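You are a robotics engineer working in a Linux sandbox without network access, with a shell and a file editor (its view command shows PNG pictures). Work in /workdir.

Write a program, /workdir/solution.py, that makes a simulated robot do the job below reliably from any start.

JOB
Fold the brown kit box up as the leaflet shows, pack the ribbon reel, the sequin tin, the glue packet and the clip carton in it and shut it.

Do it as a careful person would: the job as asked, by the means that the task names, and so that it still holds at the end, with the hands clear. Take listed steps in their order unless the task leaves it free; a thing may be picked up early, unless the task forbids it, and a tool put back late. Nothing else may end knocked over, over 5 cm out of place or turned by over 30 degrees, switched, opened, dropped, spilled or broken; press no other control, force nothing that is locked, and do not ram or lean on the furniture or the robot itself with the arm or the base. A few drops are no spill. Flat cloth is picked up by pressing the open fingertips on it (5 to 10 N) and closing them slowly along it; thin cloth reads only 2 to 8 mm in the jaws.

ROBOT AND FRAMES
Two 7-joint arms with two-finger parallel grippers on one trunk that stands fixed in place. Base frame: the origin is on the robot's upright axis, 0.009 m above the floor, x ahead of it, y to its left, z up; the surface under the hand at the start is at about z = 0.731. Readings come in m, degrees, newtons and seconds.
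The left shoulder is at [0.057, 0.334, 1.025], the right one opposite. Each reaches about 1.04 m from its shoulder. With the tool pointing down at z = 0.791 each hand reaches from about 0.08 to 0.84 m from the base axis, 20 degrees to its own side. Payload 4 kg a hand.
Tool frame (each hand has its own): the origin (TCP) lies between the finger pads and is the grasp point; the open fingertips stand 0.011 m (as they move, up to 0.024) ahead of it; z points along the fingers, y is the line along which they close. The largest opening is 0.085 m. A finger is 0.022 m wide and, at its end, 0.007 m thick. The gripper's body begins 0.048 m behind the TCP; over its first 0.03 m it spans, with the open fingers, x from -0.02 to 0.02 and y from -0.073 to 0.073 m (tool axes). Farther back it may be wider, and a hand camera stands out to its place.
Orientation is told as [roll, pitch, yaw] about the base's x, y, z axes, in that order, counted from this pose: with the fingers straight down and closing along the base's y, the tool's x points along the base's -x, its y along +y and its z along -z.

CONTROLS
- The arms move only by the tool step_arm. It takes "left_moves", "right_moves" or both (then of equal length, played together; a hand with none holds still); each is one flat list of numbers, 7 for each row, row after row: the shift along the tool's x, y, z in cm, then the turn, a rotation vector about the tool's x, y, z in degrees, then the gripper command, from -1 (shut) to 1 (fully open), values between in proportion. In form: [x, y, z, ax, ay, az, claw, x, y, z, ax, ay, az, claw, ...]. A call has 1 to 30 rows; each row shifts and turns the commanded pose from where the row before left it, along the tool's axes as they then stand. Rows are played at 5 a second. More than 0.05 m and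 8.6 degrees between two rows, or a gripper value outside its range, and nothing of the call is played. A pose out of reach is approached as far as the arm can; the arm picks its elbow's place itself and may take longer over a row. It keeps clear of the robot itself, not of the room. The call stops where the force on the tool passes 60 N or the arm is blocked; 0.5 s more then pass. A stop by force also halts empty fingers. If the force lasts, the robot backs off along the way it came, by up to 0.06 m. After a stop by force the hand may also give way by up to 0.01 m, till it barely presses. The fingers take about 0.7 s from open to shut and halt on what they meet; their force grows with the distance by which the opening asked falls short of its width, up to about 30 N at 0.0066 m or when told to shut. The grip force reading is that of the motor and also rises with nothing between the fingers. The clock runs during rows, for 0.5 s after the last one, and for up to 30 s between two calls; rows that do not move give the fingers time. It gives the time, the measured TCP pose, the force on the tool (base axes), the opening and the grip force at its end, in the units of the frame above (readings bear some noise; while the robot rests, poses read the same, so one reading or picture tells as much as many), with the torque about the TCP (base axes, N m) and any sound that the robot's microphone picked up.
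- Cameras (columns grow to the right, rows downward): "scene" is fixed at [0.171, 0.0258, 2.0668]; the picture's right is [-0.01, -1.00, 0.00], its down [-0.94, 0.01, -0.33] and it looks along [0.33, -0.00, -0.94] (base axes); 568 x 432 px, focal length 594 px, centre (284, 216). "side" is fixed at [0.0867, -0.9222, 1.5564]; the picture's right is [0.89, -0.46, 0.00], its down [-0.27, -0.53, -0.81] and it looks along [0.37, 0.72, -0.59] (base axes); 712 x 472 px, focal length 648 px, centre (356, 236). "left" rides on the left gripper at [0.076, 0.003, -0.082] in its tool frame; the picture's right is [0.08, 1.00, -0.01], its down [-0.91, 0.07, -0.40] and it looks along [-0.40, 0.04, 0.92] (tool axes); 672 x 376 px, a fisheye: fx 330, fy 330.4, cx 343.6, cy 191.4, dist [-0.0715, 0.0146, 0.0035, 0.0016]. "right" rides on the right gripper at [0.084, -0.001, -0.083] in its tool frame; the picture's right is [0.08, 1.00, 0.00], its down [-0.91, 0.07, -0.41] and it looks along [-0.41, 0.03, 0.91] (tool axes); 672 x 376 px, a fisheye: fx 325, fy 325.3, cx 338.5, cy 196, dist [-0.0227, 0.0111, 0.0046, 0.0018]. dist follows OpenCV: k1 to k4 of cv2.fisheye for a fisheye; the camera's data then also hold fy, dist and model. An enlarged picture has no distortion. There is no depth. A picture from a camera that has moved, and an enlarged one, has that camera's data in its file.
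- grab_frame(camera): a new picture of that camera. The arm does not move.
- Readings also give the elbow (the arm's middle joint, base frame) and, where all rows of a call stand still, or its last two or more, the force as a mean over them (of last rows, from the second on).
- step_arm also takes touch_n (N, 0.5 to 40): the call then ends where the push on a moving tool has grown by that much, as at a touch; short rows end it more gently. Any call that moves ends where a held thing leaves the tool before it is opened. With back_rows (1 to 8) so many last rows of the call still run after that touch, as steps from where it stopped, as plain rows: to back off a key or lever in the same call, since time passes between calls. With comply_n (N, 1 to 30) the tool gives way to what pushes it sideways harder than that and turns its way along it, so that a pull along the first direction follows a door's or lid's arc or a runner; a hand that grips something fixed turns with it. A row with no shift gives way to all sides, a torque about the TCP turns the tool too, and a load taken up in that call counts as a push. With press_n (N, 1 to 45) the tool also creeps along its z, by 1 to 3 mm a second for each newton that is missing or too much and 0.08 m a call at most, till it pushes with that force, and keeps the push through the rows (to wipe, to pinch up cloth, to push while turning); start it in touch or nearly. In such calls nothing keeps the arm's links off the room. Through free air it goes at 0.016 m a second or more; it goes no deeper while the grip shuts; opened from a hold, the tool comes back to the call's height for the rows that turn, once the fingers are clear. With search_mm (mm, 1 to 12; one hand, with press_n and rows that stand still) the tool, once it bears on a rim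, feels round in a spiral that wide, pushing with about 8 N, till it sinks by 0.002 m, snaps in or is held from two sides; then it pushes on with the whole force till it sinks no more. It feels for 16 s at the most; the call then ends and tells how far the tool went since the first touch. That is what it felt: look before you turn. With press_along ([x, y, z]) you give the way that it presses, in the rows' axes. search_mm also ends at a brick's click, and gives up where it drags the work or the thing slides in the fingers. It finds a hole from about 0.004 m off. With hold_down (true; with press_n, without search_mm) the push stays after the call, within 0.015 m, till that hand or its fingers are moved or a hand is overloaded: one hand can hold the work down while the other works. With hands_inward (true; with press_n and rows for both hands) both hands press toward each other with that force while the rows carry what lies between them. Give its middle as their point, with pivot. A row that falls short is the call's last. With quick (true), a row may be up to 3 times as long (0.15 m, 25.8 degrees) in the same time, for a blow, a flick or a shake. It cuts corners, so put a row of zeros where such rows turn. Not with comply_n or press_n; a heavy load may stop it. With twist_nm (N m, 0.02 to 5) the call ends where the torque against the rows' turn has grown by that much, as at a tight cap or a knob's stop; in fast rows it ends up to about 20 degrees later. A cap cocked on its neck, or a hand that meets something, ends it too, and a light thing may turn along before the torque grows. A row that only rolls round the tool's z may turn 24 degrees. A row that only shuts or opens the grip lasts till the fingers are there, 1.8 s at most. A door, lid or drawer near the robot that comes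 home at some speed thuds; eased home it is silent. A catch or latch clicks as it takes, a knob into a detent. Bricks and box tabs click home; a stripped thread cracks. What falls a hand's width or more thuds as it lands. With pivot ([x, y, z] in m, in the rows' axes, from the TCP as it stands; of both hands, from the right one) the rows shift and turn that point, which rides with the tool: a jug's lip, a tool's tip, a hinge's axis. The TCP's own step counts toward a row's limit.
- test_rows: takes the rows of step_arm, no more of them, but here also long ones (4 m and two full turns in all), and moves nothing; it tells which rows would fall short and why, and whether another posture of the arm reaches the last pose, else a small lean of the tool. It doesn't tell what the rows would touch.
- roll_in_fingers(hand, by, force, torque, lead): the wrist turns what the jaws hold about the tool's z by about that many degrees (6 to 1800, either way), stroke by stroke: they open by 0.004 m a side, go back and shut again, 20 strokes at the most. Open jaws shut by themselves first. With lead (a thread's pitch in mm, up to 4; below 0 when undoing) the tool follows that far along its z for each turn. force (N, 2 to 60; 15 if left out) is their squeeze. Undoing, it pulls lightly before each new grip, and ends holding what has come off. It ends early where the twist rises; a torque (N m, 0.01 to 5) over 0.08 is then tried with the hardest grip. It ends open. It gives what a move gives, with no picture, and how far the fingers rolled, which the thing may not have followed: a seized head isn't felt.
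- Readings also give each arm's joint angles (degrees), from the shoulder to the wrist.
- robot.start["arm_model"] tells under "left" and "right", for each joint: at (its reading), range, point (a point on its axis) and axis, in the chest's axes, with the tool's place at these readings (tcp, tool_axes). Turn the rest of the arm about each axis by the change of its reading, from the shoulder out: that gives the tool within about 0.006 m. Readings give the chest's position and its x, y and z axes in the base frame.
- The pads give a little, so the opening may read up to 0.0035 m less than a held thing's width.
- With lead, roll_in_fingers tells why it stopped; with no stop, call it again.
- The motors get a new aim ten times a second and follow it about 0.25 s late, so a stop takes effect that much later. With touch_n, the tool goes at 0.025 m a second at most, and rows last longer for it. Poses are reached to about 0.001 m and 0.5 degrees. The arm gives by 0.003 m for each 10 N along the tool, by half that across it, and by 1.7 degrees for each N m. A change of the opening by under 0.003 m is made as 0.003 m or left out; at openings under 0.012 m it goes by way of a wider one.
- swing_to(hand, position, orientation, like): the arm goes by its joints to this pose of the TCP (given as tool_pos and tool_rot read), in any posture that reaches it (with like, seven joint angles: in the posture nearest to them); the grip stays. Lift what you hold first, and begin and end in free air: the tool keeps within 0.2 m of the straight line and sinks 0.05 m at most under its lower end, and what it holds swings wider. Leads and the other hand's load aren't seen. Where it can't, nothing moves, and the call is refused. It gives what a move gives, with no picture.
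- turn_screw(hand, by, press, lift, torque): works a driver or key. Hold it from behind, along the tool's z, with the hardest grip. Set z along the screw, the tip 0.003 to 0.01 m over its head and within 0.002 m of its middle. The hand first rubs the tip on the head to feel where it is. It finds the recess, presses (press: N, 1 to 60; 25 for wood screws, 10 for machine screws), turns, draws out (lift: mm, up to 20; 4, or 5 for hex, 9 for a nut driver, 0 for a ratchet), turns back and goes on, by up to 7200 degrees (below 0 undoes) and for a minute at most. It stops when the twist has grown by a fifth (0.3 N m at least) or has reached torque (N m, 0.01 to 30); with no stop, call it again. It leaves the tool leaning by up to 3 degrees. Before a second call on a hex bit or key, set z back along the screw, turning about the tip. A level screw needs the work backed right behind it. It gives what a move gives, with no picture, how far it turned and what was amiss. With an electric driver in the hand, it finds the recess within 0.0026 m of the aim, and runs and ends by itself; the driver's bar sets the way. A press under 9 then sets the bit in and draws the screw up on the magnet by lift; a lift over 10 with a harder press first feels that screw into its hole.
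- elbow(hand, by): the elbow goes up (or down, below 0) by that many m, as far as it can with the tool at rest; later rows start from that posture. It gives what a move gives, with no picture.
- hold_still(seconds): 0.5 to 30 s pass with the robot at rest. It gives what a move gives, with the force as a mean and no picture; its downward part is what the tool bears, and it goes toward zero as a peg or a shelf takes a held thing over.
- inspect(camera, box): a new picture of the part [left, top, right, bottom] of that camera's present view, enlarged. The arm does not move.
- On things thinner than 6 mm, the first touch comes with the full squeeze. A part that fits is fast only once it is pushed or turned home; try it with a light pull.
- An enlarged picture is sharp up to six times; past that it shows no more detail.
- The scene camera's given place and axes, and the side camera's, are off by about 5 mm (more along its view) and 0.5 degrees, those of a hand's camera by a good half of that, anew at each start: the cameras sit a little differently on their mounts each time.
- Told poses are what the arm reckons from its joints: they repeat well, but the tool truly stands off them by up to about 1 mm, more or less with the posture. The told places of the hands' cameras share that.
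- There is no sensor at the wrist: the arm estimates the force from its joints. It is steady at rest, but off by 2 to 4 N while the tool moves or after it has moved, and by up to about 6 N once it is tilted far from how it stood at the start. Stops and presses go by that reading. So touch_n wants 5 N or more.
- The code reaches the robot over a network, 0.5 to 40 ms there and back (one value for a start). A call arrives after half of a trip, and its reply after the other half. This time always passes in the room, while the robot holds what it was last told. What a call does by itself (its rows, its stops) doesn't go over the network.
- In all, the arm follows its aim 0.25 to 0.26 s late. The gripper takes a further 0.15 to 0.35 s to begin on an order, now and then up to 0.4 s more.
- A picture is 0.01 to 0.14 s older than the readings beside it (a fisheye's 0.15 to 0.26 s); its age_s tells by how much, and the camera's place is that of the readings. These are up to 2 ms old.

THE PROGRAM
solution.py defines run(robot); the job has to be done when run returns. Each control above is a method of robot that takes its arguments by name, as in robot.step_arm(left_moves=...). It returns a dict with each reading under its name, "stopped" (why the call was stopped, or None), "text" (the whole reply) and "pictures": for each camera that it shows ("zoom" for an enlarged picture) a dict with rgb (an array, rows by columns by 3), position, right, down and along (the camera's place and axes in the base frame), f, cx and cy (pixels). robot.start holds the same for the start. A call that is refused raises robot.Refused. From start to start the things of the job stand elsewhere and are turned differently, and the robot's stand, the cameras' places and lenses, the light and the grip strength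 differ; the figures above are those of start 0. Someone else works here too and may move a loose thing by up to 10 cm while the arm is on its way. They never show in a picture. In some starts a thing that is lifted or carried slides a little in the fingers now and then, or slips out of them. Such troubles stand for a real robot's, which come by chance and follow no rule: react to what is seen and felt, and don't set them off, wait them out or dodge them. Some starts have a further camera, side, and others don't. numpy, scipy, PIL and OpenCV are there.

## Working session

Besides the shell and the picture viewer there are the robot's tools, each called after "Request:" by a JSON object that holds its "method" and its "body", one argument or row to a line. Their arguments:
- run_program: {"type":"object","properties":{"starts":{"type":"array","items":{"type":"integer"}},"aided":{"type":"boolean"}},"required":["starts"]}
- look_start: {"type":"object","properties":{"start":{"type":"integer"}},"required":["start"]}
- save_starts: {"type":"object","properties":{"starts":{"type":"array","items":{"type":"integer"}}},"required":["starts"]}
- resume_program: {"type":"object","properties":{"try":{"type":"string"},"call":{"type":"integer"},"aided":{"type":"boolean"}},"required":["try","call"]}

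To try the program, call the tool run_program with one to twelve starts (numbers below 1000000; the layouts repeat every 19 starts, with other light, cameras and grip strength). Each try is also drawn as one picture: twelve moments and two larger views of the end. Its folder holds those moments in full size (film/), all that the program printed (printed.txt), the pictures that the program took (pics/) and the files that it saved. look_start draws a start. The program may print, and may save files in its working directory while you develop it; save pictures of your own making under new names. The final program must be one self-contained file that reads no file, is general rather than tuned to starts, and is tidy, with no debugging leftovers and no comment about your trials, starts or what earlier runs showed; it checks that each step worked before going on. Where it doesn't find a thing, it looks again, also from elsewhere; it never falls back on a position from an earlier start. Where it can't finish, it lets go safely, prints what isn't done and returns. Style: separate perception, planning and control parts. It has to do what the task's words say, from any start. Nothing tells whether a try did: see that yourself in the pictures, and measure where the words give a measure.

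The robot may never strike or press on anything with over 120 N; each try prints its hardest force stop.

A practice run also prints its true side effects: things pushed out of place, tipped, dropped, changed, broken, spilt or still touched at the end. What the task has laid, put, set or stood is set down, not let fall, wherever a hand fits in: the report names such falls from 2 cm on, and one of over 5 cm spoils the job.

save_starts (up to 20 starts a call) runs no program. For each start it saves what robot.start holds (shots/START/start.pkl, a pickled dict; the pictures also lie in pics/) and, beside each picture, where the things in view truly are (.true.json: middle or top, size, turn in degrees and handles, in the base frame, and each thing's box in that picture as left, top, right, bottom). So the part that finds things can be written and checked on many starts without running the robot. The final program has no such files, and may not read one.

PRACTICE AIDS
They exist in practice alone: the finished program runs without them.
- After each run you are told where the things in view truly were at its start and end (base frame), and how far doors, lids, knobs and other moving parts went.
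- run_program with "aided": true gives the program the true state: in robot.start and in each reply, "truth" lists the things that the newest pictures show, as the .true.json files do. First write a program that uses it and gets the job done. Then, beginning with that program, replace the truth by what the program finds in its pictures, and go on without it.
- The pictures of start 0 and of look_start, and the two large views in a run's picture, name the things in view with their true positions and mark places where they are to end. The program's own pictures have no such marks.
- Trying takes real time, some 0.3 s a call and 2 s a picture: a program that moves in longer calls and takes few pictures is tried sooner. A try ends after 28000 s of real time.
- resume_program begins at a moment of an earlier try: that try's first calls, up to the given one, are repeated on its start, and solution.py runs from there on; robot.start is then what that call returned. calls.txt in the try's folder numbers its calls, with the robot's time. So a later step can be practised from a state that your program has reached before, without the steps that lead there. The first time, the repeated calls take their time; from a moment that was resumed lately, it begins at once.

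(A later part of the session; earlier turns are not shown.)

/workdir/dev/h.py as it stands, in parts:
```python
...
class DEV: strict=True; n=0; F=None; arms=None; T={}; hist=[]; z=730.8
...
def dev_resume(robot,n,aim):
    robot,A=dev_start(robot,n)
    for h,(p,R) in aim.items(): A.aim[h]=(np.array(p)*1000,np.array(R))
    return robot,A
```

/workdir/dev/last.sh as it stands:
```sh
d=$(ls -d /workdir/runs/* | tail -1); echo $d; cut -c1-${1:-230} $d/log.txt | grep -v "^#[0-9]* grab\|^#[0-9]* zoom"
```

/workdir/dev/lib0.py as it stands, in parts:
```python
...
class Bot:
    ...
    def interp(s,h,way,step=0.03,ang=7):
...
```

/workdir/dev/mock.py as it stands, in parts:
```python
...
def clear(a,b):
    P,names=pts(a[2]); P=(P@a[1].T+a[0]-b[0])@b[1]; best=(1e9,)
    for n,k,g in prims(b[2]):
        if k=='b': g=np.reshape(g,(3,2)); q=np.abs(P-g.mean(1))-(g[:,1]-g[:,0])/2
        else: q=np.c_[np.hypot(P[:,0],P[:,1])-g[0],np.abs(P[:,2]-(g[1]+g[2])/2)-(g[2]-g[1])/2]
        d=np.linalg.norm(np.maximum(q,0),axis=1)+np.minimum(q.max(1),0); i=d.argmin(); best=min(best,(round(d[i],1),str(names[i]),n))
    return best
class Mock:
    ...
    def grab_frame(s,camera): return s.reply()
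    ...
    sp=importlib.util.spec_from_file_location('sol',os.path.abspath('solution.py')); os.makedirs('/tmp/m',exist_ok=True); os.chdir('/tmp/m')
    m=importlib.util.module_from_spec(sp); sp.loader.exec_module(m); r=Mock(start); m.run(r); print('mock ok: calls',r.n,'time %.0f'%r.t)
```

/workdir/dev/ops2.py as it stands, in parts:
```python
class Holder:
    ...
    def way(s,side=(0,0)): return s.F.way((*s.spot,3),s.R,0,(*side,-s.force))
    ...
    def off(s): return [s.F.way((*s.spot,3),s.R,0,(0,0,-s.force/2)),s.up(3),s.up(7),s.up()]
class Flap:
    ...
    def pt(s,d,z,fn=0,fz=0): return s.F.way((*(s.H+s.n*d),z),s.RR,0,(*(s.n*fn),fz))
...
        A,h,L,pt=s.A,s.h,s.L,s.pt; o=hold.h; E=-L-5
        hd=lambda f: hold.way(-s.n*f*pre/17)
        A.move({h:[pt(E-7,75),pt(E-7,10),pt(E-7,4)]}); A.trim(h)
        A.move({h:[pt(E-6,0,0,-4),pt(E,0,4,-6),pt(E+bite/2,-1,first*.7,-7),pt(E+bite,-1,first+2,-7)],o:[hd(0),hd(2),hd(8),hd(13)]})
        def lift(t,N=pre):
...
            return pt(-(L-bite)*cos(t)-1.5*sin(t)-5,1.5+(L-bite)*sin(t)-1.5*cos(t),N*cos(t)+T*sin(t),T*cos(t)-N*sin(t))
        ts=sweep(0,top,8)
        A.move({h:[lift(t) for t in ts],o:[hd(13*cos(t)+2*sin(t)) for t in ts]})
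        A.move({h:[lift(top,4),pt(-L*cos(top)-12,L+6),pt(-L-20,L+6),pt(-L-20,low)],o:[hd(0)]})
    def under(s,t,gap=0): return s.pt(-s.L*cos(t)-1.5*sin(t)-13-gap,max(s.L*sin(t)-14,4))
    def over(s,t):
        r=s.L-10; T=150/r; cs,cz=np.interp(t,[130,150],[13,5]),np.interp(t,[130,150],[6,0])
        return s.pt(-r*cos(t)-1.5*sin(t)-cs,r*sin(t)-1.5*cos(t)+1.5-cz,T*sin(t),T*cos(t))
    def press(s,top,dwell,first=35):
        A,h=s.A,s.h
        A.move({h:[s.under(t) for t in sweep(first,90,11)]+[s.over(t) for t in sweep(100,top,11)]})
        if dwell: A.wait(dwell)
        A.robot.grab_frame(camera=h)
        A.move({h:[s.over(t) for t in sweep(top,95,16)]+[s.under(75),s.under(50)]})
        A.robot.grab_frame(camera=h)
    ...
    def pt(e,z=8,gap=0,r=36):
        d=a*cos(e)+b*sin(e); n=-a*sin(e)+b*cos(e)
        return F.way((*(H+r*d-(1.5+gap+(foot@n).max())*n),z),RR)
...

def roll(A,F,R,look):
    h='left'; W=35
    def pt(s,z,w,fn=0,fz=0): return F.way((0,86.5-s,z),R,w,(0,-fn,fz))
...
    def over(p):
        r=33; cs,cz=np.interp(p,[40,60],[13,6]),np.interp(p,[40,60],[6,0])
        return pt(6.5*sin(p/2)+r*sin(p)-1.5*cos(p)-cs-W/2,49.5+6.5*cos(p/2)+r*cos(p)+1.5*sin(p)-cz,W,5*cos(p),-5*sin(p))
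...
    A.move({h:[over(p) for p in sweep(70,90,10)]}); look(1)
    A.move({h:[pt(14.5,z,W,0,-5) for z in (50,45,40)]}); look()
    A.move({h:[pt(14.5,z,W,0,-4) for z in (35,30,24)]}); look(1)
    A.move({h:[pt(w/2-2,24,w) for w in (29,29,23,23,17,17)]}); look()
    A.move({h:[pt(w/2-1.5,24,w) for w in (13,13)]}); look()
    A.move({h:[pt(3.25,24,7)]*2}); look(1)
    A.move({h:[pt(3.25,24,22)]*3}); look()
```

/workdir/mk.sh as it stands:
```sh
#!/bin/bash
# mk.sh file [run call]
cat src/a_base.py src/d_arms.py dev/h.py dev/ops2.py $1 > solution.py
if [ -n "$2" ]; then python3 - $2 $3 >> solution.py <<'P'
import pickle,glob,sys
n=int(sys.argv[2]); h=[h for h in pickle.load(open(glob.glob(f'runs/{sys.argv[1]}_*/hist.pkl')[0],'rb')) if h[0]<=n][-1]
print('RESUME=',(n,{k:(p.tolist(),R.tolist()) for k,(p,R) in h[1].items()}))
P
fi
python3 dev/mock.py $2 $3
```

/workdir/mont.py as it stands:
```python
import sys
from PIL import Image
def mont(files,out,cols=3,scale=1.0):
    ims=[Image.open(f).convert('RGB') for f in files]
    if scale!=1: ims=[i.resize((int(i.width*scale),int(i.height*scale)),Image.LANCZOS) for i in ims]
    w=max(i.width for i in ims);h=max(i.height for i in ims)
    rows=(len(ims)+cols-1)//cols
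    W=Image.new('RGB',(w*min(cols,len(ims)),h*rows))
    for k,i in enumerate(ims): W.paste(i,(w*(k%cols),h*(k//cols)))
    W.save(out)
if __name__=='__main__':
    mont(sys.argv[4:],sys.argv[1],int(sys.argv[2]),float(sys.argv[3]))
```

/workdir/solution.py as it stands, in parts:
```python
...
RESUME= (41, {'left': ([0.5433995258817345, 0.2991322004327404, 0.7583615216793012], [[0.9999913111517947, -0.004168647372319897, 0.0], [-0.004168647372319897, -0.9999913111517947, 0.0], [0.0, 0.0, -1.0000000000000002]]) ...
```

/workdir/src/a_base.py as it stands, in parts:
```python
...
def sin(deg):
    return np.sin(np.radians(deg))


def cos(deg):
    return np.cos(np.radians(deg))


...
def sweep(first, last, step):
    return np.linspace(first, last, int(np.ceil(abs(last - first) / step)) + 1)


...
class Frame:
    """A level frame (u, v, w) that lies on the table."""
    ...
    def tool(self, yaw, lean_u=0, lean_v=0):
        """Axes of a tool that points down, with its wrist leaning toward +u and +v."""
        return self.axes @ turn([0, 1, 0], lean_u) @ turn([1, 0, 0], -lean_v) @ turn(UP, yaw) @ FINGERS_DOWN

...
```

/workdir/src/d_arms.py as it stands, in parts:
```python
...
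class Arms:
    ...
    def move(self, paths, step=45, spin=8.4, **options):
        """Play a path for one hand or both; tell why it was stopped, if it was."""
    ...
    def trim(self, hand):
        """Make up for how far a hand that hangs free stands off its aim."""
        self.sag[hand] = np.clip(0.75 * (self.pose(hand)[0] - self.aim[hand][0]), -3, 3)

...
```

```bash
cd /workdir && cat > dev/ll.sh <<'E'
dev/last.sh | sed 's/grab_frame //; s/left front ear/FE+/; s/right front ear/FE-/; s/left back ear/BE+/; s/right back ear/BE-/; s/left side/S+/; s/right side/S-/; s/left lid wing/W+/; s/right lid wing/W-/; s/front wall/A/; s/wall top/B/; s/inner wall/C/; s/back wall/back/; s/lid flap/flap/'
E
chmod +x dev/ll.sh; dev/ll.sh | sed 's/FE.=[^ ]* //g; s/S.=[^ ]*//g'
```

```text
/workdir/runs/022_start0
#42 run |l -1.9,193.0,-0.1 e=-0.5,10.1,2.4 f=-1.4,-14.1,-6.2 
#43 run |l -1.8,192.7,-0.1 e=-1.7,8.4,-0.3 f=-1.6,-12.1,-0.7 
#44 run left T:  
#45 run |l -1.8,192.6,1.4 e=-1.7,8.6,-0.9 f=-1.9,-11.8,1.2 
#46 run left T:  
#47 run |l -1.8,192.0,4.5 e=-1.8,8.5,-0.9 f=-1.9,-11.7,1.6 
#48 run left T: A=0.7, C=1.9,   B=2.0
#49 run |l -1.7,191.2,9.5 e=-1.8,8.7,-0.1 f=-1.5,-11.1,1.2 
#50 run left T: A=1.1, C=4.5,   B=4.6
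#51 run |l -1.8,190.2,14.0 e=-1.8,9.1,-0.5 f=-0.6,-12.2,0.5 
#52 run left T: A=1.4, C=7.0,   B=7.1
#53 run |l -1.7,188.1,20.4 e=-1.6,9.0,0.1 f=-0.6,-11.0,-0.6 
#54 run left T: A=1.9, C=10.3,   B=10.5
#55 run |l -1.7,184.9,27.8 e=-1.5,8.6,0.8 f=-0.3,-11.1,-1.5 
#56 run left T: A=2.7, C=14.2,   B=14.5
#57 run |l -1.7,178.8,35.7 e=-1.2,6.5,1.0 f=-1.1,-8.1,-2.1 
#58 run left T: A=1.4, C=15.8,   B=26.3
#59 run |l -1.6,171.0,44.0 e=-0.9,4.4,0.7 f=-1.9,-5.9,-1.8 
#60 run left T: A=2.1, C=15.8,   B=37.5
#61 run |l -1.5,158.2,53.2 
#62 run left T: C=0.7,   B=13.1
#63 run |l -1.6,148.5,62.4 
#64 run left T: C=0.7,   B=13.1
```

```bash
cd /workdir && python3 - <<'E'
s=open('dev/ops2.py').read()
s=s.replace("""    def under(t,w): return pt(-99*cos(t)-1.5*sin(t)-13-w/2,99*sin(t)-16,w)
""","""    def under(a,w):
        p=np.interp(a,[0,15,50,90],[13,36,36,22]); return pt(-48*cos(a)-52*cos(a+p)-1.5*sin(a+p)-13-w/2,max(48*sin(a)+52*sin(a+p)-np.interp(a,[30,80],[11,20]),1),w)
""")
s=s.replace("""    A.move({h:[under(t,0) for t in sweep(25,60,8)]+[under(60,W)]*3}); look()
    A.move({h:[under(t,W) for t in sweep(60,95,8)]+[over(25)]}); look(1)
    A.move({h:[over(p) for p in sweep(30,60,10)]}); look()
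""","""    A.move({h:[under(t,0) for t in sweep(0,15,4)]}); look()
    A.move({h:[under(t,0) for t in sweep(20,50,8)]}); look()
    A.move({h:[under(50,W)]*3+[under(t,W) for t in sweep(55,85,8)]+[over(35)]}); look(1)
    A.move({h:[over(p) for p in sweep(40,60,10)]}); look()
""")
s=s.replace("def lift(s,hold,pre=17,top=80,bite=3,low=12):","def lift(s,hold,pre=17,top=80,bite=3,low=12,first=17):")
s=s.replace("pt(E+bite/2,-1,pre*.7,-7),pt(E+bite,-1,pre+2,-7)]","pt(E+bite/2,-1,first*.7,-7),pt(E+bite,-1,first+2,-7)]")
s=s.replace("            T=np.interp(t,[0,15],[60/L,200/L])\n","            T=np.interp(t,[0,15],[60/L,200/L]); N=np.interp(t,[0,15],[first,N])\n")
open('dev/ops2.py','w').write(s)
E
cat > dev/e5.py <<'E'
def run(robot):
    robot,A=dev_resume(robot,*RESUME); F=DEV.F=Frame(540.2,100.7,730.8,-0.7)
    hold=Holder(A,Frame(540.5,100.9,730.8,-1.0),'right',(0,-30),F.tool(-180,0,-30)); RL=F.tool(180)
    Flap(A,F,'left',RL,(0,137),(0,-1),50).lift(hold,15,58,3,2,8)
    def look(z=0):
        robot.grab_frame(camera='left')
    look()
    roll(A,F,RL,look)
E
./mk.sh dev/e5.py 021 41
```

```text
mock ok: calls 27 time 21
```

Request:
{"method": "resume_program", "body": {
  "try": "runs/021_start0",
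  "call": 41,
  "aided": true
}}

```text
start 0: the program ran to its end; ended at 101 s after 27 calls; force stops 0; side effects: kit box is still touched; picture: runs/023_start0/film.png
truly, at the start (base frame, m): brown kit box middle [0.594, 0.102, 0.732], turned 177.0 degrees; ribbon reel middle [0.512, 0.345, 0.74], turned -66.0 degrees; brown kit box inside top [0.594, 0.1, 0.734], turned 177.0 degrees; sequin tin middle [0.617, 0.333, 0.74], turned -93.0 degrees; glue packet middle [0.485, -0.352, 0.74], turned -113.0 degrees; clip carton middle [0.649, -0.341, 0.739], turned -75.0 degrees; brown kit box lid flap middle [0.58, -0.215, 0.732], turned to 0.0 degrees (shut 90.0, open 0.0); brown kit box right lid wing middle [0.489, -0.113, 0.732], turned to 0.0 degrees (shut 90.0, open 0.0); brown kit box lid middle [0.585, -0.114, 0.732], turned to 0.0 degrees (shut 90.0, open 0.0); brown kit box right front ear middle [0.494, 0.219, 0.732], turned to -0.0 degrees (shut 90.0, open 0.0); brown kit box left lid wing middle [0.68, -0.121, 0.732], turned to 0.0 degrees (shut 90.0, open 0.0); brown kit box right back ear middle [0.484, -0.003, 0.732], turned to 0.0 degrees (shut 90.0, open 0.0); brown kit box inner wall middle [0.602, 0.267, 0.732], turned to 0.0 degrees (shut 90.0, open 0.0); brown kit box wall top middle [0.6, 0.24, 0.732], turned to -0.0 degrees (shut 90.0, open 0.0); brown kit box back wall middle [0.589, -0.009, 0.732], turned to -0.0 degrees (shut 90.0, open 0.0); brown kit box front wall middle [0.599, 0.213, 0.732], turned to -0.0 degrees (shut 90.0, open 0.0)
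truly, at the end (base frame, m): brown kit box middle [0.54, 0.101, 0.732], turned 179.0 degrees; ribbon reel middle [0.512, 0.345, 0.74], turned -66.0 degrees; brown kit box inside top [0.54, 0.099, 0.734], turned 179.0 degrees; sequin tin middle [0.617, 0.333, 0.74], turned -93.0 degrees; glue packet middle [0.485, -0.352, 0.74], turned -113.0 degrees; clip carton middle [0.649, -0.341, 0.739], turned -75.0 degrees; brown kit box front wall middle [0.542, 0.212, 0.732], turned to 0.0 degrees (shut 90.0, open 0.0); brown kit box right front ear middle [0.482, 0.187, 0.763], turned to 84.7 degrees (shut 90.0, open 0.0); brown kit box left front ear middle [0.6, 0.187, 0.762], turned to 82.4 degrees (shut 90.0, open 0.0); brown kit box back wall middle [0.539, -0.01, 0.732], turned to 0.0 degrees (shut 90.0, open 0.0); brown kit box wall top middle [0.542, 0.239, 0.732], turned to -0.0 degrees (shut 90.0, open 0.0); brown kit box inner wall middle [0.542, 0.264, 0.742], turned to 24.3 degrees (shut 90.0, open 0.0); brown kit box left side middle [0.628, 0.1, 0.756], turned to 76.1 degrees (shut 90.0, open 0.0); brown kit box right side middle [0.453, 0.102, 0.755], turned to 75.1 degrees (shut 90.0, open 0.0); brown kit box left back ear middle [0.626, -0.01, 0.755], turned to 0.1 degrees (shut 90.0, open 0.0); brown kit box right back ear middle [0.451, -0.008, 0.755], turned to 0.0 degrees (shut 90.0, open 0.0)
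truly, parts that move: brown kit box lid flap turns from 90 (shut) to 0 (open) degrees: 0 at the start, 0 to 0 on the way, 0 at the end; brown kit box right lid wing turns from 90 (shut) to 0 (open) degrees: 0 at the start, 0 to 0 on the way, 0 at the end; brown kit box lid turns from 90 (shut) to 0 (open) degrees: 0 at the start, 0 to 0 on the way, 0 at the end; brown kit box right front ear turns from 90 (shut) to 0 (open) degrees: -0 at the start, -0 to 84.7 on the way, 84.7 at the end; brown kit box left lid wing turns from 90 (shut) to 0 (open) degrees: 0 at the start, 0 to 0 on the way, 0 at the end; brown kit box right back ear turns from 90 (shut) to 0 (open) degrees: 0 at the start, 0 to 0 on the way, 0 at the end; brown kit box inner wall turns from 90 (shut) to 0 (open) degrees: 0 at the start, 0 to 55.7 on the way, 24.3 at the end; brown kit box wall top turns from 90 (shut) to 0 (open) degrees: -0 at the start, -0 to 8.9 on the way, -0 at the end
```

```bash
cd /workdir && dev/ll.sh | sed 's/ |r .*f=[^ ]*//'; python3 mont.py pics/a.png 3 0.7 $(ls $(ls -d runs/* | tail -1)/pics/*left.png | tail -9)
```

```text
/workdir/runs/023_start0
#42 lift |l -1.6,200.1,3.6 e=-1.4,0.9,-0.4 f=-1.5,0.8,-1.5 
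#43 lift |l -0.6,193.0,0.0 e=0.3,11.6,3.6 f=-1.3,-15.1,-8.4 
#44 lift |l -0.7,166.5,41.8 e=1.2,7.0,5.4 f=-1.8,-9.3,-9.5 
#45 lift |l -0.8,207.7,1.8 e=-1.7,1.3,-0.5 f=-2.1,-0.2,-0.6 
#46 run left T: C=24.3, FE+=82.4, S+=76.1, FE-=84.7, S-=75.1
#47 roll |l 0.1,179.5,42.1 
#48 roll left T: C=24.3, FE+=82.4, S+=76.1, FE-=84.7, S-=75.1
#49 roll |l 0.5,135.3,73.7 
#50 roll left T: C=24.3, FE+=82.4, S+=76.1, FE-=84.7, S-=75.1
#51 roll |l -0.7,94.2,76.5 w=34.7 
#52 roll left T: C=24.3, FE+=82.4, S+=76.1, FE-=84.7, S-=75.1
#53 roll |l -1.3,77.0,71.1 w=34.7 
#54 roll left T: C=24.3, FE+=82.4, S+=76.1, FE-=84.7, S-=75.1
#55 roll |l -0.8,72.9,52.5 w=34.7 
#56 roll left T: C=24.3, FE+=82.4, S+=76.1, FE-=84.7, S-=75.1
#57 roll |l -1.3,72.7,36.9 e=-1.0,0.9,-0.9 f=-2.7,-0.0,0.2 w=34.7 
#58 roll left T: C=24.3, FE+=82.4, S+=76.1, FE-=84.7, S-=75.1
#59 roll |l -1.2,72.5,21.8 w=34.7 
#60 roll left T: C=24.3, FE+=82.4, S+=76.1, FE-=84.7, S-=75.1
#61 roll |l -0.1,80.1,24.3 w=17.5 
#62 roll left T: C=24.3, FE+=82.4, S+=76.1, FE-=84.7, S-=75.1
#63 roll |l 0.3,82.1,24.1 w=13.7 
#64 roll left T: C=24.3, FE+=82.4, S+=76.1, FE-=84.7, S-=75.1
#65 roll |l 0.6,82.8,24.5 w=6.6 
#66 roll left T: C=24.3, FE+=82.4, S+=76.1, FE-=84.7, S-=75.1
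#67 roll |l 0.3,82.6,24.1 w=21.8 
#68 roll left T: C=24.3, FE+=82.4, S+=76.1, FE-=84.7, S-=75.1
```

View /workdir/pics/a.png

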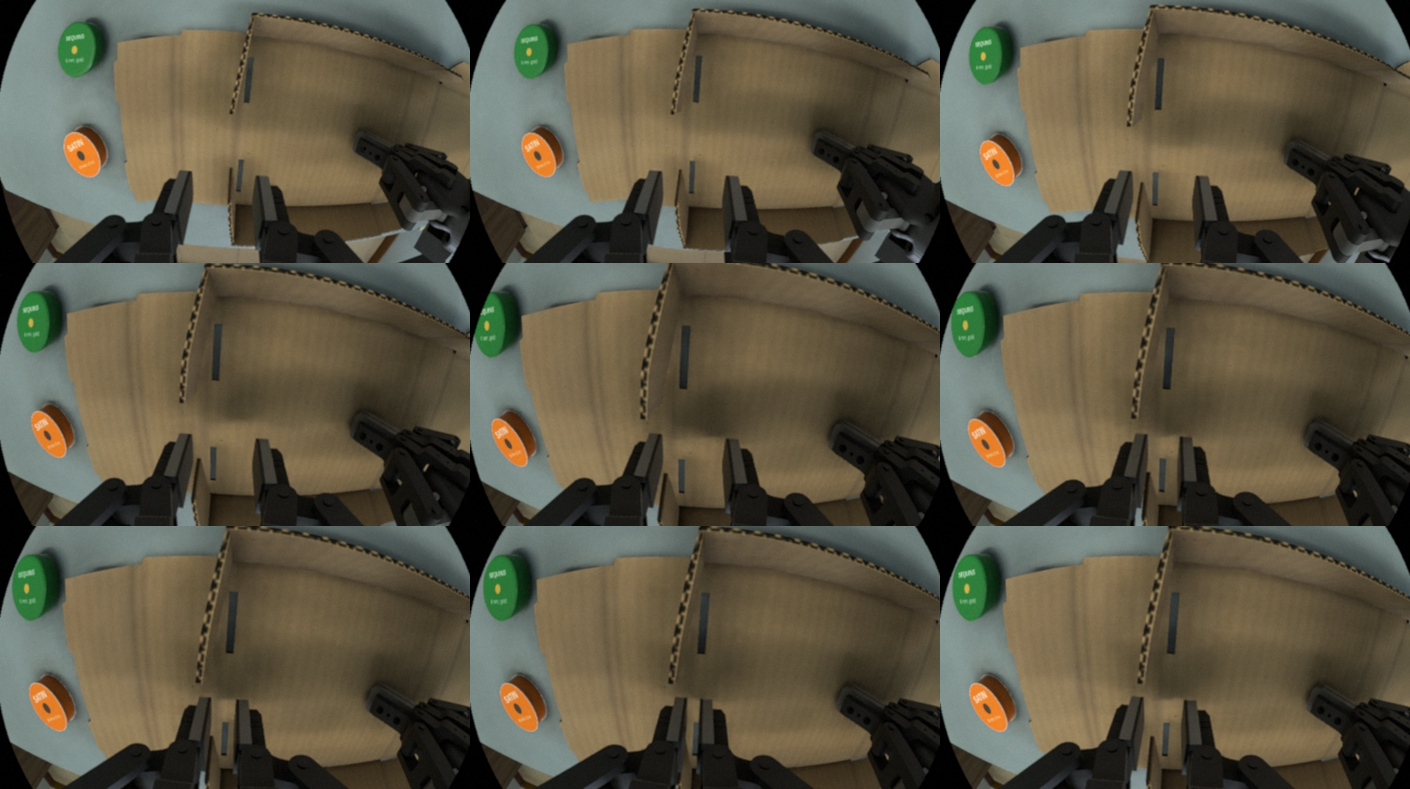

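```bash
cd /workdir && python3 - <<'E'
s=open('dev/ops2.py').read()
a=s.index("    def under(a,w):"); b=s.index("    def over(p):")
s=s[:a]+"""    def under(a,w,p=None):
        if p is None: p=np.interp(a,[0,12,50,90],[36,52,52,45])
        l=np.interp(a,[35,80],[20,0]); d=21
        e=np.array([-52*cos(a)-48*cos(a+p)-1.5*sin(a+p),52*sin(a)+48*sin(a+p)])
        e=e-(13+w/2)*np.array([cos(l),sin(l)])-d*np.array([-sin(l),cos(l)])
        return F.way((0,86.5-e[0],max(e[1],4)),F.tool(180,0,l),w)
"""+s[b:]
s=s.replace("""    A.move({h:[under(t,0) for t in sweep(0,15,4)]}); look()
""","""    A.move({h:[F.way((0,203,4),F.tool(180,0,20)),under(0,0,24),under(0,0)]}); look()
    A.move({h:[under(t,0) for t in sweep(0,15,4)]}); look()
""").replace("sweep(55,85,8)]+[over(35)]","sweep(55,70,8)]+[over(35)]")
open('dev/ops2.py','w').write(s)
s=open('dev/e5.py').read()
s=s.replace("    Flap(A,F,'left',RL,(0,137),(0,-1),50).lift(hold,15,58,3,2,8)\n","").replace("    look()\n","")
open('dev/e5.py','w').write(s)
E
./mk.sh dev/e5.py 023 46
```

```text
mock ok: calls 24 time 15
```

Request:
{"method": "resume_program", "body": {
  "try": "runs/023_start0",
  "call": 46,
  "aided": true
}}

```text
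start 0: the program ran to its end; ended at 108 s after 24 calls; force stops 0; side effects: kit box is still touched; kit box front is still touched; kit box roll is still touched; kit box inner is still touched; picture: runs/024_start0/film.png
truly, at the start (base frame, m): brown kit box middle [0.594, 0.102, 0.732], turned 177.0 degrees; ribbon reel middle [0.512, 0.345, 0.74], turned -66.0 degrees; brown kit box inside top [0.594, 0.1, 0.734], turned 177.0 degrees; sequin tin middle [0.617, 0.333, 0.74], turned -93.0 degrees; glue packet middle [0.485, -0.352, 0.74], turned -113.0 degrees; clip carton middle [0.649, -0.341, 0.739], turned -75.0 degrees; brown kit box lid flap middle [0.58, -0.215, 0.732], turned to 0.0 degrees (shut 90.0, open 0.0); brown kit box right lid wing middle [0.489, -0.113, 0.732], turned to 0.0 degrees (shut 90.0, open 0.0); brown kit box lid middle [0.585, -0.114, 0.732], turned to 0.0 degrees (shut 90.0, open 0.0); brown kit box right front ear middle [0.494, 0.219, 0.732], turned to -0.0 degrees (shut 90.0, open 0.0); brown kit box left lid wing middle [0.68, -0.121, 0.732], turned to 0.0 degrees (shut 90.0, open 0.0); brown kit box right back ear middle [0.484, -0.003, 0.732], turned to 0.0 degrees (shut 90.0, open 0.0); brown kit box inner wall middle [0.602, 0.267, 0.732], turned to 0.0 degrees (shut 90.0, open 0.0); brown kit box wall top middle [0.6, 0.24, 0.732], turned to -0.0 degrees (shut 90.0, open 0.0); brown kit box back wall middle [0.589, -0.009, 0.732], turned to -0.0 degrees (shut 90.0, open 0.0); brown kit box front wall middle [0.599, 0.213, 0.732], turned to -0.0 degrees (shut 90.0, open 0.0)
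truly, at the end (base frame, m): brown kit box middle [0.54, 0.101, 0.732], turned 179.0 degrees; ribbon reel middle [0.512, 0.345, 0.74], turned -66.0 degrees; brown kit box inside top [0.54, 0.099, 0.734], turned 179.0 degrees; sequin tin middle [0.617, 0.333, 0.74], turned -93.0 degrees; glue packet middle [0.485, -0.352, 0.74], turned -113.0 degrees; clip carton middle [0.649, -0.341, 0.739], turned -75.0 degrees; brown kit box wall top middle [0.541, 0.194, 0.783], turned to 7.1 degrees (shut 90.0, open 0.0); brown kit box inner wall middle [0.541, 0.171, 0.79], turned to 81.4 degrees (shut 90.0, open 0.0); brown kit box front wall middle [0.541, 0.191, 0.756], turned to 81.9 degrees (shut 90.0, open 0.0); brown kit box right front ear middle [0.483, 0.186, 0.762], turned to 87.3 degrees (shut 90.0, open 0.0); brown kit box left front ear middle [0.6, 0.185, 0.762], turned to 87.3 degrees (shut 90.0, open 0.0); brown kit box back wall middle [0.539, -0.01, 0.732], turned to 0.0 degrees (shut 90.0, open 0.0); brown kit box left side middle [0.627, 0.1, 0.756], turned to 76.7 degrees (shut 90.0, open 0.0); brown kit box right side middle [0.453, 0.102, 0.756], turned to 76.6 degrees (shut 90.0, open 0.0); brown kit box left back ear middle [0.626, -0.01, 0.755], turned to 0.1 degrees (shut 90.0, open 0.0); brown kit box right back ear middle [0.452, -0.008, 0.755], turned to 0.0 degrees (shut 90.0, open 0.0)
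truly, parts that move: brown kit box lid flap turns from 90 (shut) to 0 (open) degrees: 0 at the start, 0 to 0 on the way, 0 at the end; brown kit box right lid wing turns from 90 (shut) to 0 (open) degrees: 0 at the start, 0 to 0 on the way, 0 at the end; brown kit box lid turns from 90 (shut) to 0 (open) degrees: 0 at the start, 0 to 0 on the way, 0 at the end; brown kit box right front ear turns from 90 (shut) to 0 (open) degrees: -0 at the start, -0 to 104.7 on the way, 87.3 at the end; brown kit box left lid wing turns from 90 (shut) to 0 (open) degrees: 0 at the start, 0 to 0 on the way, 0 at the end; brown kit box right back ear turns from 90 (shut) to 0 (open) degrees: 0 at the start, 0 to 0 on the way, 0 at the end; brown kit box inner wall turns from 90 (shut) to 0 (open) degrees: 0 at the start, 0 to 81.4 on the way, 81.4 at the end; brown kit box wall top turns from 90 (shut) to 0 (open) degrees: -0 at the start, -0 to 13.6 on the way, 7.1 at the end
```

```bash
cd /workdir && dev/ll.sh | sed 's/ |r .*f=[^ ]*//'; python3 mont.py pics/a.png 3 0.7 $(ls $(ls -d runs/* | tail -1)/pics/*left.png | tail -9)
```

```text
/workdir/runs/024_start0
#47 roll |l -1.0,185.7,4.2 e=-1.0,2.3,0.2 f=-0.4,-5.6,0.3 
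#48 roll left T: C=32.0, FE+=82.4, S+=76.1, FE-=84.7, S-=75.1, B=3.4
#49 roll |l -1.4,162.4,33.6 
#50 roll left T: A=12.9, C=47.4, FE+=82.4, S+=76.1, FE-=84.7, S-=75.1, B=9.7
#51 roll |l -1.3,121.4,63.5 e=-1.2,2.1,0.2 f=-0.9,-4.6,-0.6 
#52 roll left T: A=47.5, C=53.5, FE+=82.4, S+=76.1, FE-=84.7, S-=75.1, B=12.1
#53 roll |l -2.2,95.0,76.6 w=34.7 
#54 roll left T: A=87.6, C=39.1, FE+=88.9, S+=75.2, FE-=88.9, S-=74.8, B=6.8
#55 roll |l -1.3,78.9,71.4 e=-0.1,1.5,0.3 f=-3.6,-2.9,0.0 w=35.5 
#56 roll left T: A=93.9, C=43.0, FE+=105.3, S+=75.4, FE-=104.7, S-=74.8, B=9.0
#57 roll |l -1.2,68.9,58.2 e=-0.0,-3.9,4.8 f=-1.8,1.3,-7.5 w=37.4 
#58 roll left T: A=92.0, C=62.5, FE+=102.4, S+=75.3, FE-=102.9, S-=75.1, B=13.6
#59 roll |l -0.2,71.9,41.9 e=1.1,-0.6,3.8 f=-2.6,-0.1,-6.6 w=39.8 
#60 roll left T: A=93.3, C=62.3, FE+=103.0, S+=76.0, FE-=102.9, S-=76.0, B=10.1
#61 roll |l 0.1,73.8,29.0 e=1.1,1.3,6.2 f=-3.2,-2.1,-11.7 w=41.3 
#62 roll left T: A=92.5, C=70.9, FE+=102.4, S+=76.1, FE-=102.4, S-=76.0, B=9.0
#63 roll |l -0.1,78.0,29.1 e=-0.1,-2.0,3.2 f=-3.3,2.2,-4.7 w=40.2 
#64 roll left T: A=87.1, C=76.2, FE+=95.4, S+=76.1, FE-=95.4, S-=76.1, B=8.9
#65 roll |l 0.0,79.6,28.9 e=0.0,-1.8,2.9 f=-3.1,2.6,-4.3 w=40.2 
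#66 roll left T: A=85.4, C=78.0, FE+=93.1, S+=76.3, FE-=93.1, S-=76.2, B=8.9
#67 roll |l -0.1,81.6,29.3 e=-0.1,-1.6,3.3 f=-3.3,2.4,-3.2 w=39.8 
#68 roll left T: A=83.2, C=79.8, FE+=90.3, S+=76.5, FE-=90.3, S-=76.5, B=8.9
#69 roll |l -0.2,83.3,31.1 e=-0.1,-0.0,5.7 f=-2.3,0.5,-8.4 w=37.8 
#70 roll left T: A=81.9, C=81.4, FE+=87.3, S+=76.7, FE-=87.3, S-=76.6, B=7.1
```

View /workdir/pics/a.png

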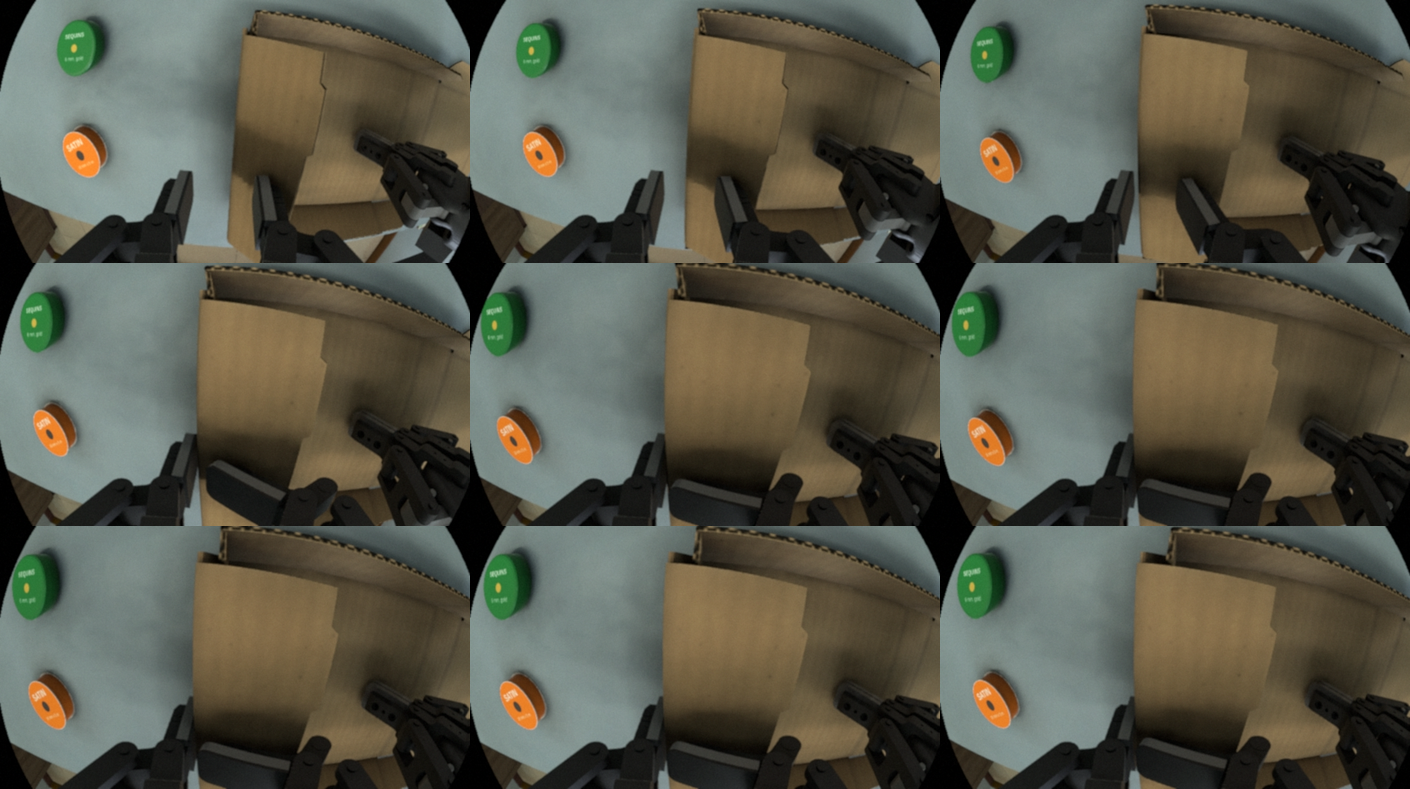

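```bash
cd /workdir
cat > /tmp/s.py <<'E'
import sys; sys.path.insert(0,'dev')
from mock import *
exec(open('src/a_base.py').read())
F=Frame(0,0,0,0)
def g(tip,R): return (np.array(tip,float)-R[:,2]*24,R,0)
for ly,ll in((270,0),(270,10),(180,0),(180,15)):
  for ry,rl in((-180,-35),(-180,-45),(-270,-30),(-270,-35),(-90,-60)):
    o=[]
    for du in(-60,-30,0,30,60,80):
        o.append(min(clear(g((0,80,51),F.tool(ly,0,ll)),g((du,v,z),F.tool(ry,0,rl)))[0] for v,z in((48,56),(56,36),(68,16))))
    print(ly,ll,ry,rl,[int(x) for x in o])
E
python3 /tmp/s.py
```

```text
270 0 -180 -35 [-15, -15, -15, -15, -15, -3]
270 0 -180 -45 [-1, -3, -6, -3, -1, -1]
270 0 -270 -30 [4, 2, -2, 2, 4, 7]
270 0 -270 -35 [12, 9, 6, 9, 12, 14]
270 0 -90 -60 [13, 1, 0, 1, 13, 18]
270 10 -180 -35 [-4, -9, -9, -9, -4, -3]
270 10 -180 -45 [7, 0, 0, 0, 7, 7]
270 10 -270 -30 [14, 6, 6, 6, 14, 16]
270 10 -270 -35 [16, 9, 9, 9, 16, 24]
270 10 -90 -60 [25, 11, 10, 11, 25, 34]
180 0 -180 -35 [-9, -20, -21, -20, -3, -3]
180 0 -180 -45 [8, -10, -14, -10, 8, 8]
180 0 -270 -30 [-16, -24, -26, -24, -16, -3]
180 0 -270 -35 [-8, -20, -21, -20, -8, -3]
180 0 -90 -60 [13, -12, -15, -12, 13, 13]
180 15 -180 -35 [11, -10, -14, -10, 11, 17]
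180 15 -180 -45 [20, -10, -13, -10, 20, 31]
180 15 -270 -30 [3, -14, -15, -14, 3, 3]
180 15 -270 -35 [8, -5, -6, -5, 8, 8]
180 15 -90 -60 [18, 0, 0, 0, 18, 36]
```

```bash
cd /workdir && python3 - <<'E'
s=open('dev/ops2.py').read()
s=s[:s.index("def roll(")]+'''def raise_front(A,F,look,U=-35):
    h='left'
    def under(a,p=None):
        if p is None: p=np.interp(a,[0,12,50,90],[36,52,52,50])
        l=np.interp(a,[35,80],[20,4]); d=22
        e=np.array([-51*cos(a)-52*cos(a+p)-1.5*sin(a+p),51*sin(a)+52*sin(a+p)])
        e=e-11*np.array([cos(l),sin(l)])-d*np.array([-sin(l),cos(l)])
        return F.way((U,86.5-e[0],max(e[1],5.5)),F.tool(270,0,l))
    R=F.tool(270,0,4)
    def over(p):
        r=np.interp(p,[50,85],[30,16]); T=140/r
        return F.way((U,86.5-(r*sin(p)-1.5*cos(p)-11),49.5+r*cos(p)+1.5*sin(p)),R,0,(0,-T*cos(p),-T*sin(p)))
    A.move({h:[F.way((0,208,50),F.tool(180)),F.way((U,208,50),F.tool(270,0,20)),F.way((U,203,6),F.tool(270,0,20))]}); A.trim(h)
    A.move({h:[under(0,20),under(0)]+[under(t) for t in sweep(0,15,4)]+[under(t) for t in sweep(20,60,8)]}); look()
    A.move({h:[under(68),over(45)]},step=8); look()
    A.move({h:[over(p) for p in sweep(50,90,8)]}); look()
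    A.move({h:[F.way((U,81,51),R,0,(0,-6,-16)),F.way((U,81,51),R,0,(0,-10,-25))]}); look()
    A.move({h:[F.way((U,81,51),R,0,(0,-3,-25))]}); look()
def tuck(A,F,hold,look,U=20):
    h='right'; l=31; R=F.tool(-270,0,-l)
    def over(p,f=5):
        r=30; c=np.array([r*sin(p)-1.5*cos(p),49.5+r*cos(p)+1.5*sin(p)])
        k=np.interp(p,[90+l-10,90+l+10],[1,-1])*11
        c=c-k*np.array([cos(l),-sin(l)])
        return F.way((U,80-c[0],c[1]),R,0,(0,-f*cos(p),-f*sin(p)))
    A.move({h:hold.off()+[F.way((0,-80,110),hold.R),F.way((0,-80,110),R),F.way((U,50,85),R)]}); A.trim(h); look()
    for ps in((80,90,100),(110,120),(130,140),(150,160),(170,180)):
        A.move({h:[over(p) for p in ps]}); look()
    A.move({h:[over(180,15)]}); look()
    A.move({h:[over(170,0),over(150,0),over(130,0)]}); look()
'''
open('dev/ops2.py','w').write(s)
s=open('dev/e5.py').read()
s=s.replace("    roll(A,F,RL,look)\n","    raise_front(A,F,look); tuck(A,F,hold,lambda: robot.grab_frame(camera='right'))\n")
open('dev/e5.py','w').write(s)
E
./mk.sh dev/e5.py 023 46
```

```text
call 12 tuck:293 clearance 5.1 link2 finger 20 reach 596
call 14 tuck:295 clearance 0.6 link2 finger 0 reach 594
call 16 tuck:295 clearance 4.7 base link2 0 reach 593
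call 20 tuck:295 clearance 5.4 link1 link1 1 reach 593
call 22 tuck:295 clearance -3.7 link1 link1 1 reach 599
call 24 tuck:296 clearance -6.6 link1 link1 0 reach 602
call 26 tuck:297 clearance -3.5 link1 link1 0 reach 599
mock ok: calls 27 time 22
```

```bash
cd /workdir && sed -i 's/r=Mock(start); m.run(r)/m.give=lambda h,t: np.zeros((3,3)); r=Mock(start); m.run(r)/' dev/mock.py && sed -i 's/look,U=-35)/look,U=-42)/; s/look,U=20)/look,U=28)/' dev/ops2.py && ./mk.sh dev/e5.py 023 46
```

```text
call 12 tuck:293 clearance 5.0 link2 finger 21 reach 603
call 14 tuck:295 clearance 1.8 base link2 0 reach 602
call 16 tuck:295 clearance 8.1 link2 link1 0 reach 601
call 22 tuck:295 clearance 8.3 link1 link1 1 reach 605
call 24 tuck:296 clearance 8.3 link1 link1 0 reach 605
mock ok: calls 27 time 22
```

```bash
cd /workdir && python3 - <<'E'
s=open('dev/ops2.py').read()
s=s.replace("[20,4]); d=22","[20,10]); d=22").replace("R=F.tool(270,0,4)","R=F.tool(270,0,10)").replace("49.5+r*cos(p)+1.5*sin(p)),R,0,(0,-T*cos(p)","47.6+r*cos(p)+1.5*sin(p)),R,0,(0,-T*cos(p)").replace("sweep(50,90,8)]}); look()\n    A.move({h:[F.way((U,81,51)","sweep(50,80,8)]}); look()\n    A.move({h:[F.way((U,81,51)").replace("(U,81,51)","(U,81,52)").replace("F.way((U,50,85),R)","F.way((U,35,82),R)")
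open('dev/ops2.py','w').write(s)
E
./mk.sh dev/e5.py 023 46
```

```text
mock ok: calls 27 time 22
```

Request:
{"method": "resume_program", "body": {
  "try": "runs/023_start0",
  "call": 46,
  "aided": true
}}

```text
start 0: the program ran to its end; ended at 110 s after 27 calls; force stops 0; side effects: kit box inner is still touched; picture: runs/025_start0/film.png
truly, at the start (base frame, m): brown kit box middle [0.594, 0.102, 0.732], turned 177.0 degrees; ribbon reel middle [0.512, 0.345, 0.74], turned -66.0 degrees; brown kit box inside top [0.594, 0.1, 0.734], turned 177.0 degrees; sequin tin middle [0.617, 0.333, 0.74], turned -93.0 degrees; glue packet middle [0.485, -0.352, 0.74], turned -113.0 degrees; clip carton middle [0.649, -0.341, 0.739], turned -75.0 degrees; brown kit box lid flap middle [0.58, -0.215, 0.732], turned to 0.0 degrees (shut 90.0, open 0.0); brown kit box right lid wing middle [0.489, -0.113, 0.732], turned to 0.0 degrees (shut 90.0, open 0.0); brown kit box lid middle [0.585, -0.114, 0.732], turned to 0.0 degrees (shut 90.0, open 0.0); brown kit box right front ear middle [0.494, 0.219, 0.732], turned to -0.0 degrees (shut 90.0, open 0.0); brown kit box left lid wing middle [0.68, -0.121, 0.732], turned to 0.0 degrees (shut 90.0, open 0.0); brown kit box right back ear middle [0.484, -0.003, 0.732], turned to 0.0 degrees (shut 90.0, open 0.0); brown kit box inner wall middle [0.602, 0.267, 0.732], turned to 0.0 degrees (shut 90.0, open 0.0); brown kit box wall top middle [0.6, 0.24, 0.732], turned to -0.0 degrees (shut 90.0, open 0.0); brown kit box back wall middle [0.589, -0.009, 0.732], turned to -0.0 degrees (shut 90.0, open 0.0); brown kit box front wall middle [0.599, 0.213, 0.732], turned to -0.0 degrees (shut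 90.0, open 0.0)
truly, at the end (base frame, m): brown kit box middle [0.553, 0.139, 0.732], turned -167.0 degrees; ribbon reel middle [0.512, 0.345, 0.74], turned -66.0 degrees; brown kit box inside top [0.554, 0.138, 0.734], turned -167.0 degrees; sequin tin middle [0.617, 0.333, 0.74], turned -93.0 degrees; glue packet middle [0.485, -0.352, 0.74], turned -113.0 degrees; clip carton middle [0.649, -0.341, 0.739], turned -75.0 degrees; brown kit box right front ear middle [0.482, 0.208, 0.758], turned to 89.3 degrees (shut 90.0, open 0.0); brown kit box inner wall middle [0.537, 0.207, 0.773], turned to 122.8 degrees (shut 90.0, open 0.0); brown kit box wall top middle [0.533, 0.226, 0.784], turned to 7.3 degrees (shut 90.0, open 0.0); brown kit box front wall middle [0.533, 0.225, 0.756], turned to 86.7 degrees (shut 90.0, open 0.0); brown kit box left side middle [0.634, 0.159, 0.756], turned to 87.2 degrees (shut 90.0, open 0.0); brown kit box right side middle [0.473, 0.12, 0.756], turned to 87.2 degrees (shut 90.0, open 0.0); brown kit box left front ear middle [0.586, 0.233, 0.758], turned to 89.3 degrees (shut 90.0, open 0.0); brown kit box back wall middle [0.579, 0.032, 0.732], turned to -0.0 degrees (shut 90.0, open 0.0); brown kit box left back ear middle [0.66, 0.051, 0.756], turned to 0.1 degrees (shut 90.0, open 0.0); brown kit box right back ear middle [0.499, 0.013, 0.756], turned to 0.0 degrees (shut 90.0, open 0.0)
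truly, parts that move: brown kit box lid flap turns from 90 (shut) to 0 (open) degrees: 0 at the start, 0 to 0 on the way, 0 at the end; brown kit box right lid wing turns from 90 (shut) to 0 (open) degrees: 0 at the start, 0 to 0 on the way, 0 at the end; brown kit box lid turns from 90 (shut) to 0 (open) degrees: 0 at the start, 0 to 0 on the way, 0 at the end; brown kit box right front ear turns from 90 (shut) to 0 (open) degrees: -0 at the start, -0 to 95.1 on the way, 89.3 at the end; brown kit box left lid wing turns from 90 (shut) to 0 (open) degrees: 0 at the start, 0 to 0 on the way, 0 at the end; brown kit box right back ear turns from 90 (shut) to 0 (open) degrees: 0 at the start, 0 to 0 on the way, 0 at the end; brown kit box inner wall turns from 90 (shut) to 0 (open) degrees: 0 at the start, 0 to 129.5 on the way, 122.8 at the end; brown kit box wall top turns from 90 (shut) to 0 (open) degrees: -0 at the start, -0 to 14.3 on the way, 7.3 at the end
```

```bash
cd /workdir && dev/ll.sh; python3 mont.py pics/a.png 3 0.6 $(ls $(ls -d runs/* | tail -1)/pics/*right.png | tail -6)
```

```text
/workdir/runs/025_start0
#47 raise_front |l -43.4,203.4,6.0 
#48 raise_front |l -41.8,99.7,70.9 e=-0.7,0.6,2.3 f=0.2,-4.4,-0.7 
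#49 raise_front left T: A=70.2, C=49.3, FE+=83.5, S+=75.8, FE-=84.7, S-=75.1, B=10.9
#50 raise_front |l -41.7,75.5,70.2 e=0.3,0.5,1.4 f=-3.0,-3.1,-0.4 
#51 raise_front left T: A=91.7, C=43.7, FE+=95.3, S+=75.3, FE-=95.1, S-=74.9, B=8.9
#52 raise_front |l -41.9,77.6,59.4 e=1.0,-1.7,10.2 f=0.5,1.1,-18.4 
#53 raise_front left T: A=84.8, C=75.0, FE+=88.1, S+=76.8, FE-=88.5, S-=76.6, B=10.1
#54 raise_front |l -41.8,75.0,59.2 e=5.2,-0.5,16.7 f=-3.1,-1.8,-27.6 
#55 raise_front left T: A=87.4, C=73.4, FE+=91.8, S+=77.0, FE-=92.3, S-=76.9, B=11.1
#56 raise_front |l -41.8,80.6,58.5 e=5.1,0.0,16.6 f=-3.3,-1.0,-27.9 
#57 raise_front left T: A=81.1, C=76.4, FE+=87.1, S+=77.2, FE-=87.1, S-=77.2, B=14.3
#58 tuck |r 27.3,36.6,82.1 e=-0.6,1.6,0.0 f=0.7,-0.4,-0.7 
#59 <lambda> right T: A=80.6, C=77.0, FE+=87.0, S+=77.3, FE-=87.0, S-=77.3, B=14.3
#60 tuck |r 27.7,56.2,60.6 e=0.3,-2.3,13.7 f=7.2,10.4,-17.7 
#61 <lambda> right T: A=81.5, C=88.1, FE+=87.3, S+=77.9, FE-=87.3, S-=77.9, B=7.5
#62 tuck |r 26.1,56.0,34.1 e=-0.9,1.4,1.3 f=0.8,0.1,-1.9 
#63 <lambda> right T: back=-1.3, A=86.1, C=112.2, FE+=89.0, S+=85.5, FE-=89.0, S-=85.5, B=13.1 tilt 1
#64 tuck |r 25.8,53.1,20.0 e=-1.0,1.2,0.5 f=1.2,-0.6,0.6 
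#65 <lambda> right T: back=-1.6, A=88.6, C=125.7, FE+=89.4, S+=87.1, FE-=89.4, S-=87.1, B=11.6 tilt 13
#66 tuck |r 26.9,61.1,17.1 e=-0.1,-0.6,1.7 f=2.2,1.1,-1.5 
#67 <lambda> right T: back=-2.0, A=89.0, C=127.9, FE+=89.4, S+=87.2, FE-=89.4, S-=87.2, B=11.3 tilt 11
#68 tuck |r 25.7,73.8,15.6 e=-1.4,1.4,0.8 f=3.8,0.5,1.1 
#69 <lambda> right T: back=-2.3, A=89.3, C=129.5, FE+=89.5, S+=87.4, FE-=89.5, S-=87.4, B=10.8 tilt 8
#70 tuck |r 23.8,82.0,17.6 e=-0.9,0.8,0.9 f=0.6,-0.6,-0.3 
#71 <lambda> right T: A=86.8, C=122.8, FE+=89.3, S+=87.2, FE-=89.3, S-=87.2, B=7.3
#72 tuck |r 27.0,48.0,26.4 e=-1.4,1.5,0.1 f=0.9,-1.3,0.5 
#73 <lambda> right T: A=86.7, C=122.8, FE+=89.3, S+=87.2, FE-=89.3, S-=87.2, B=7.3
```

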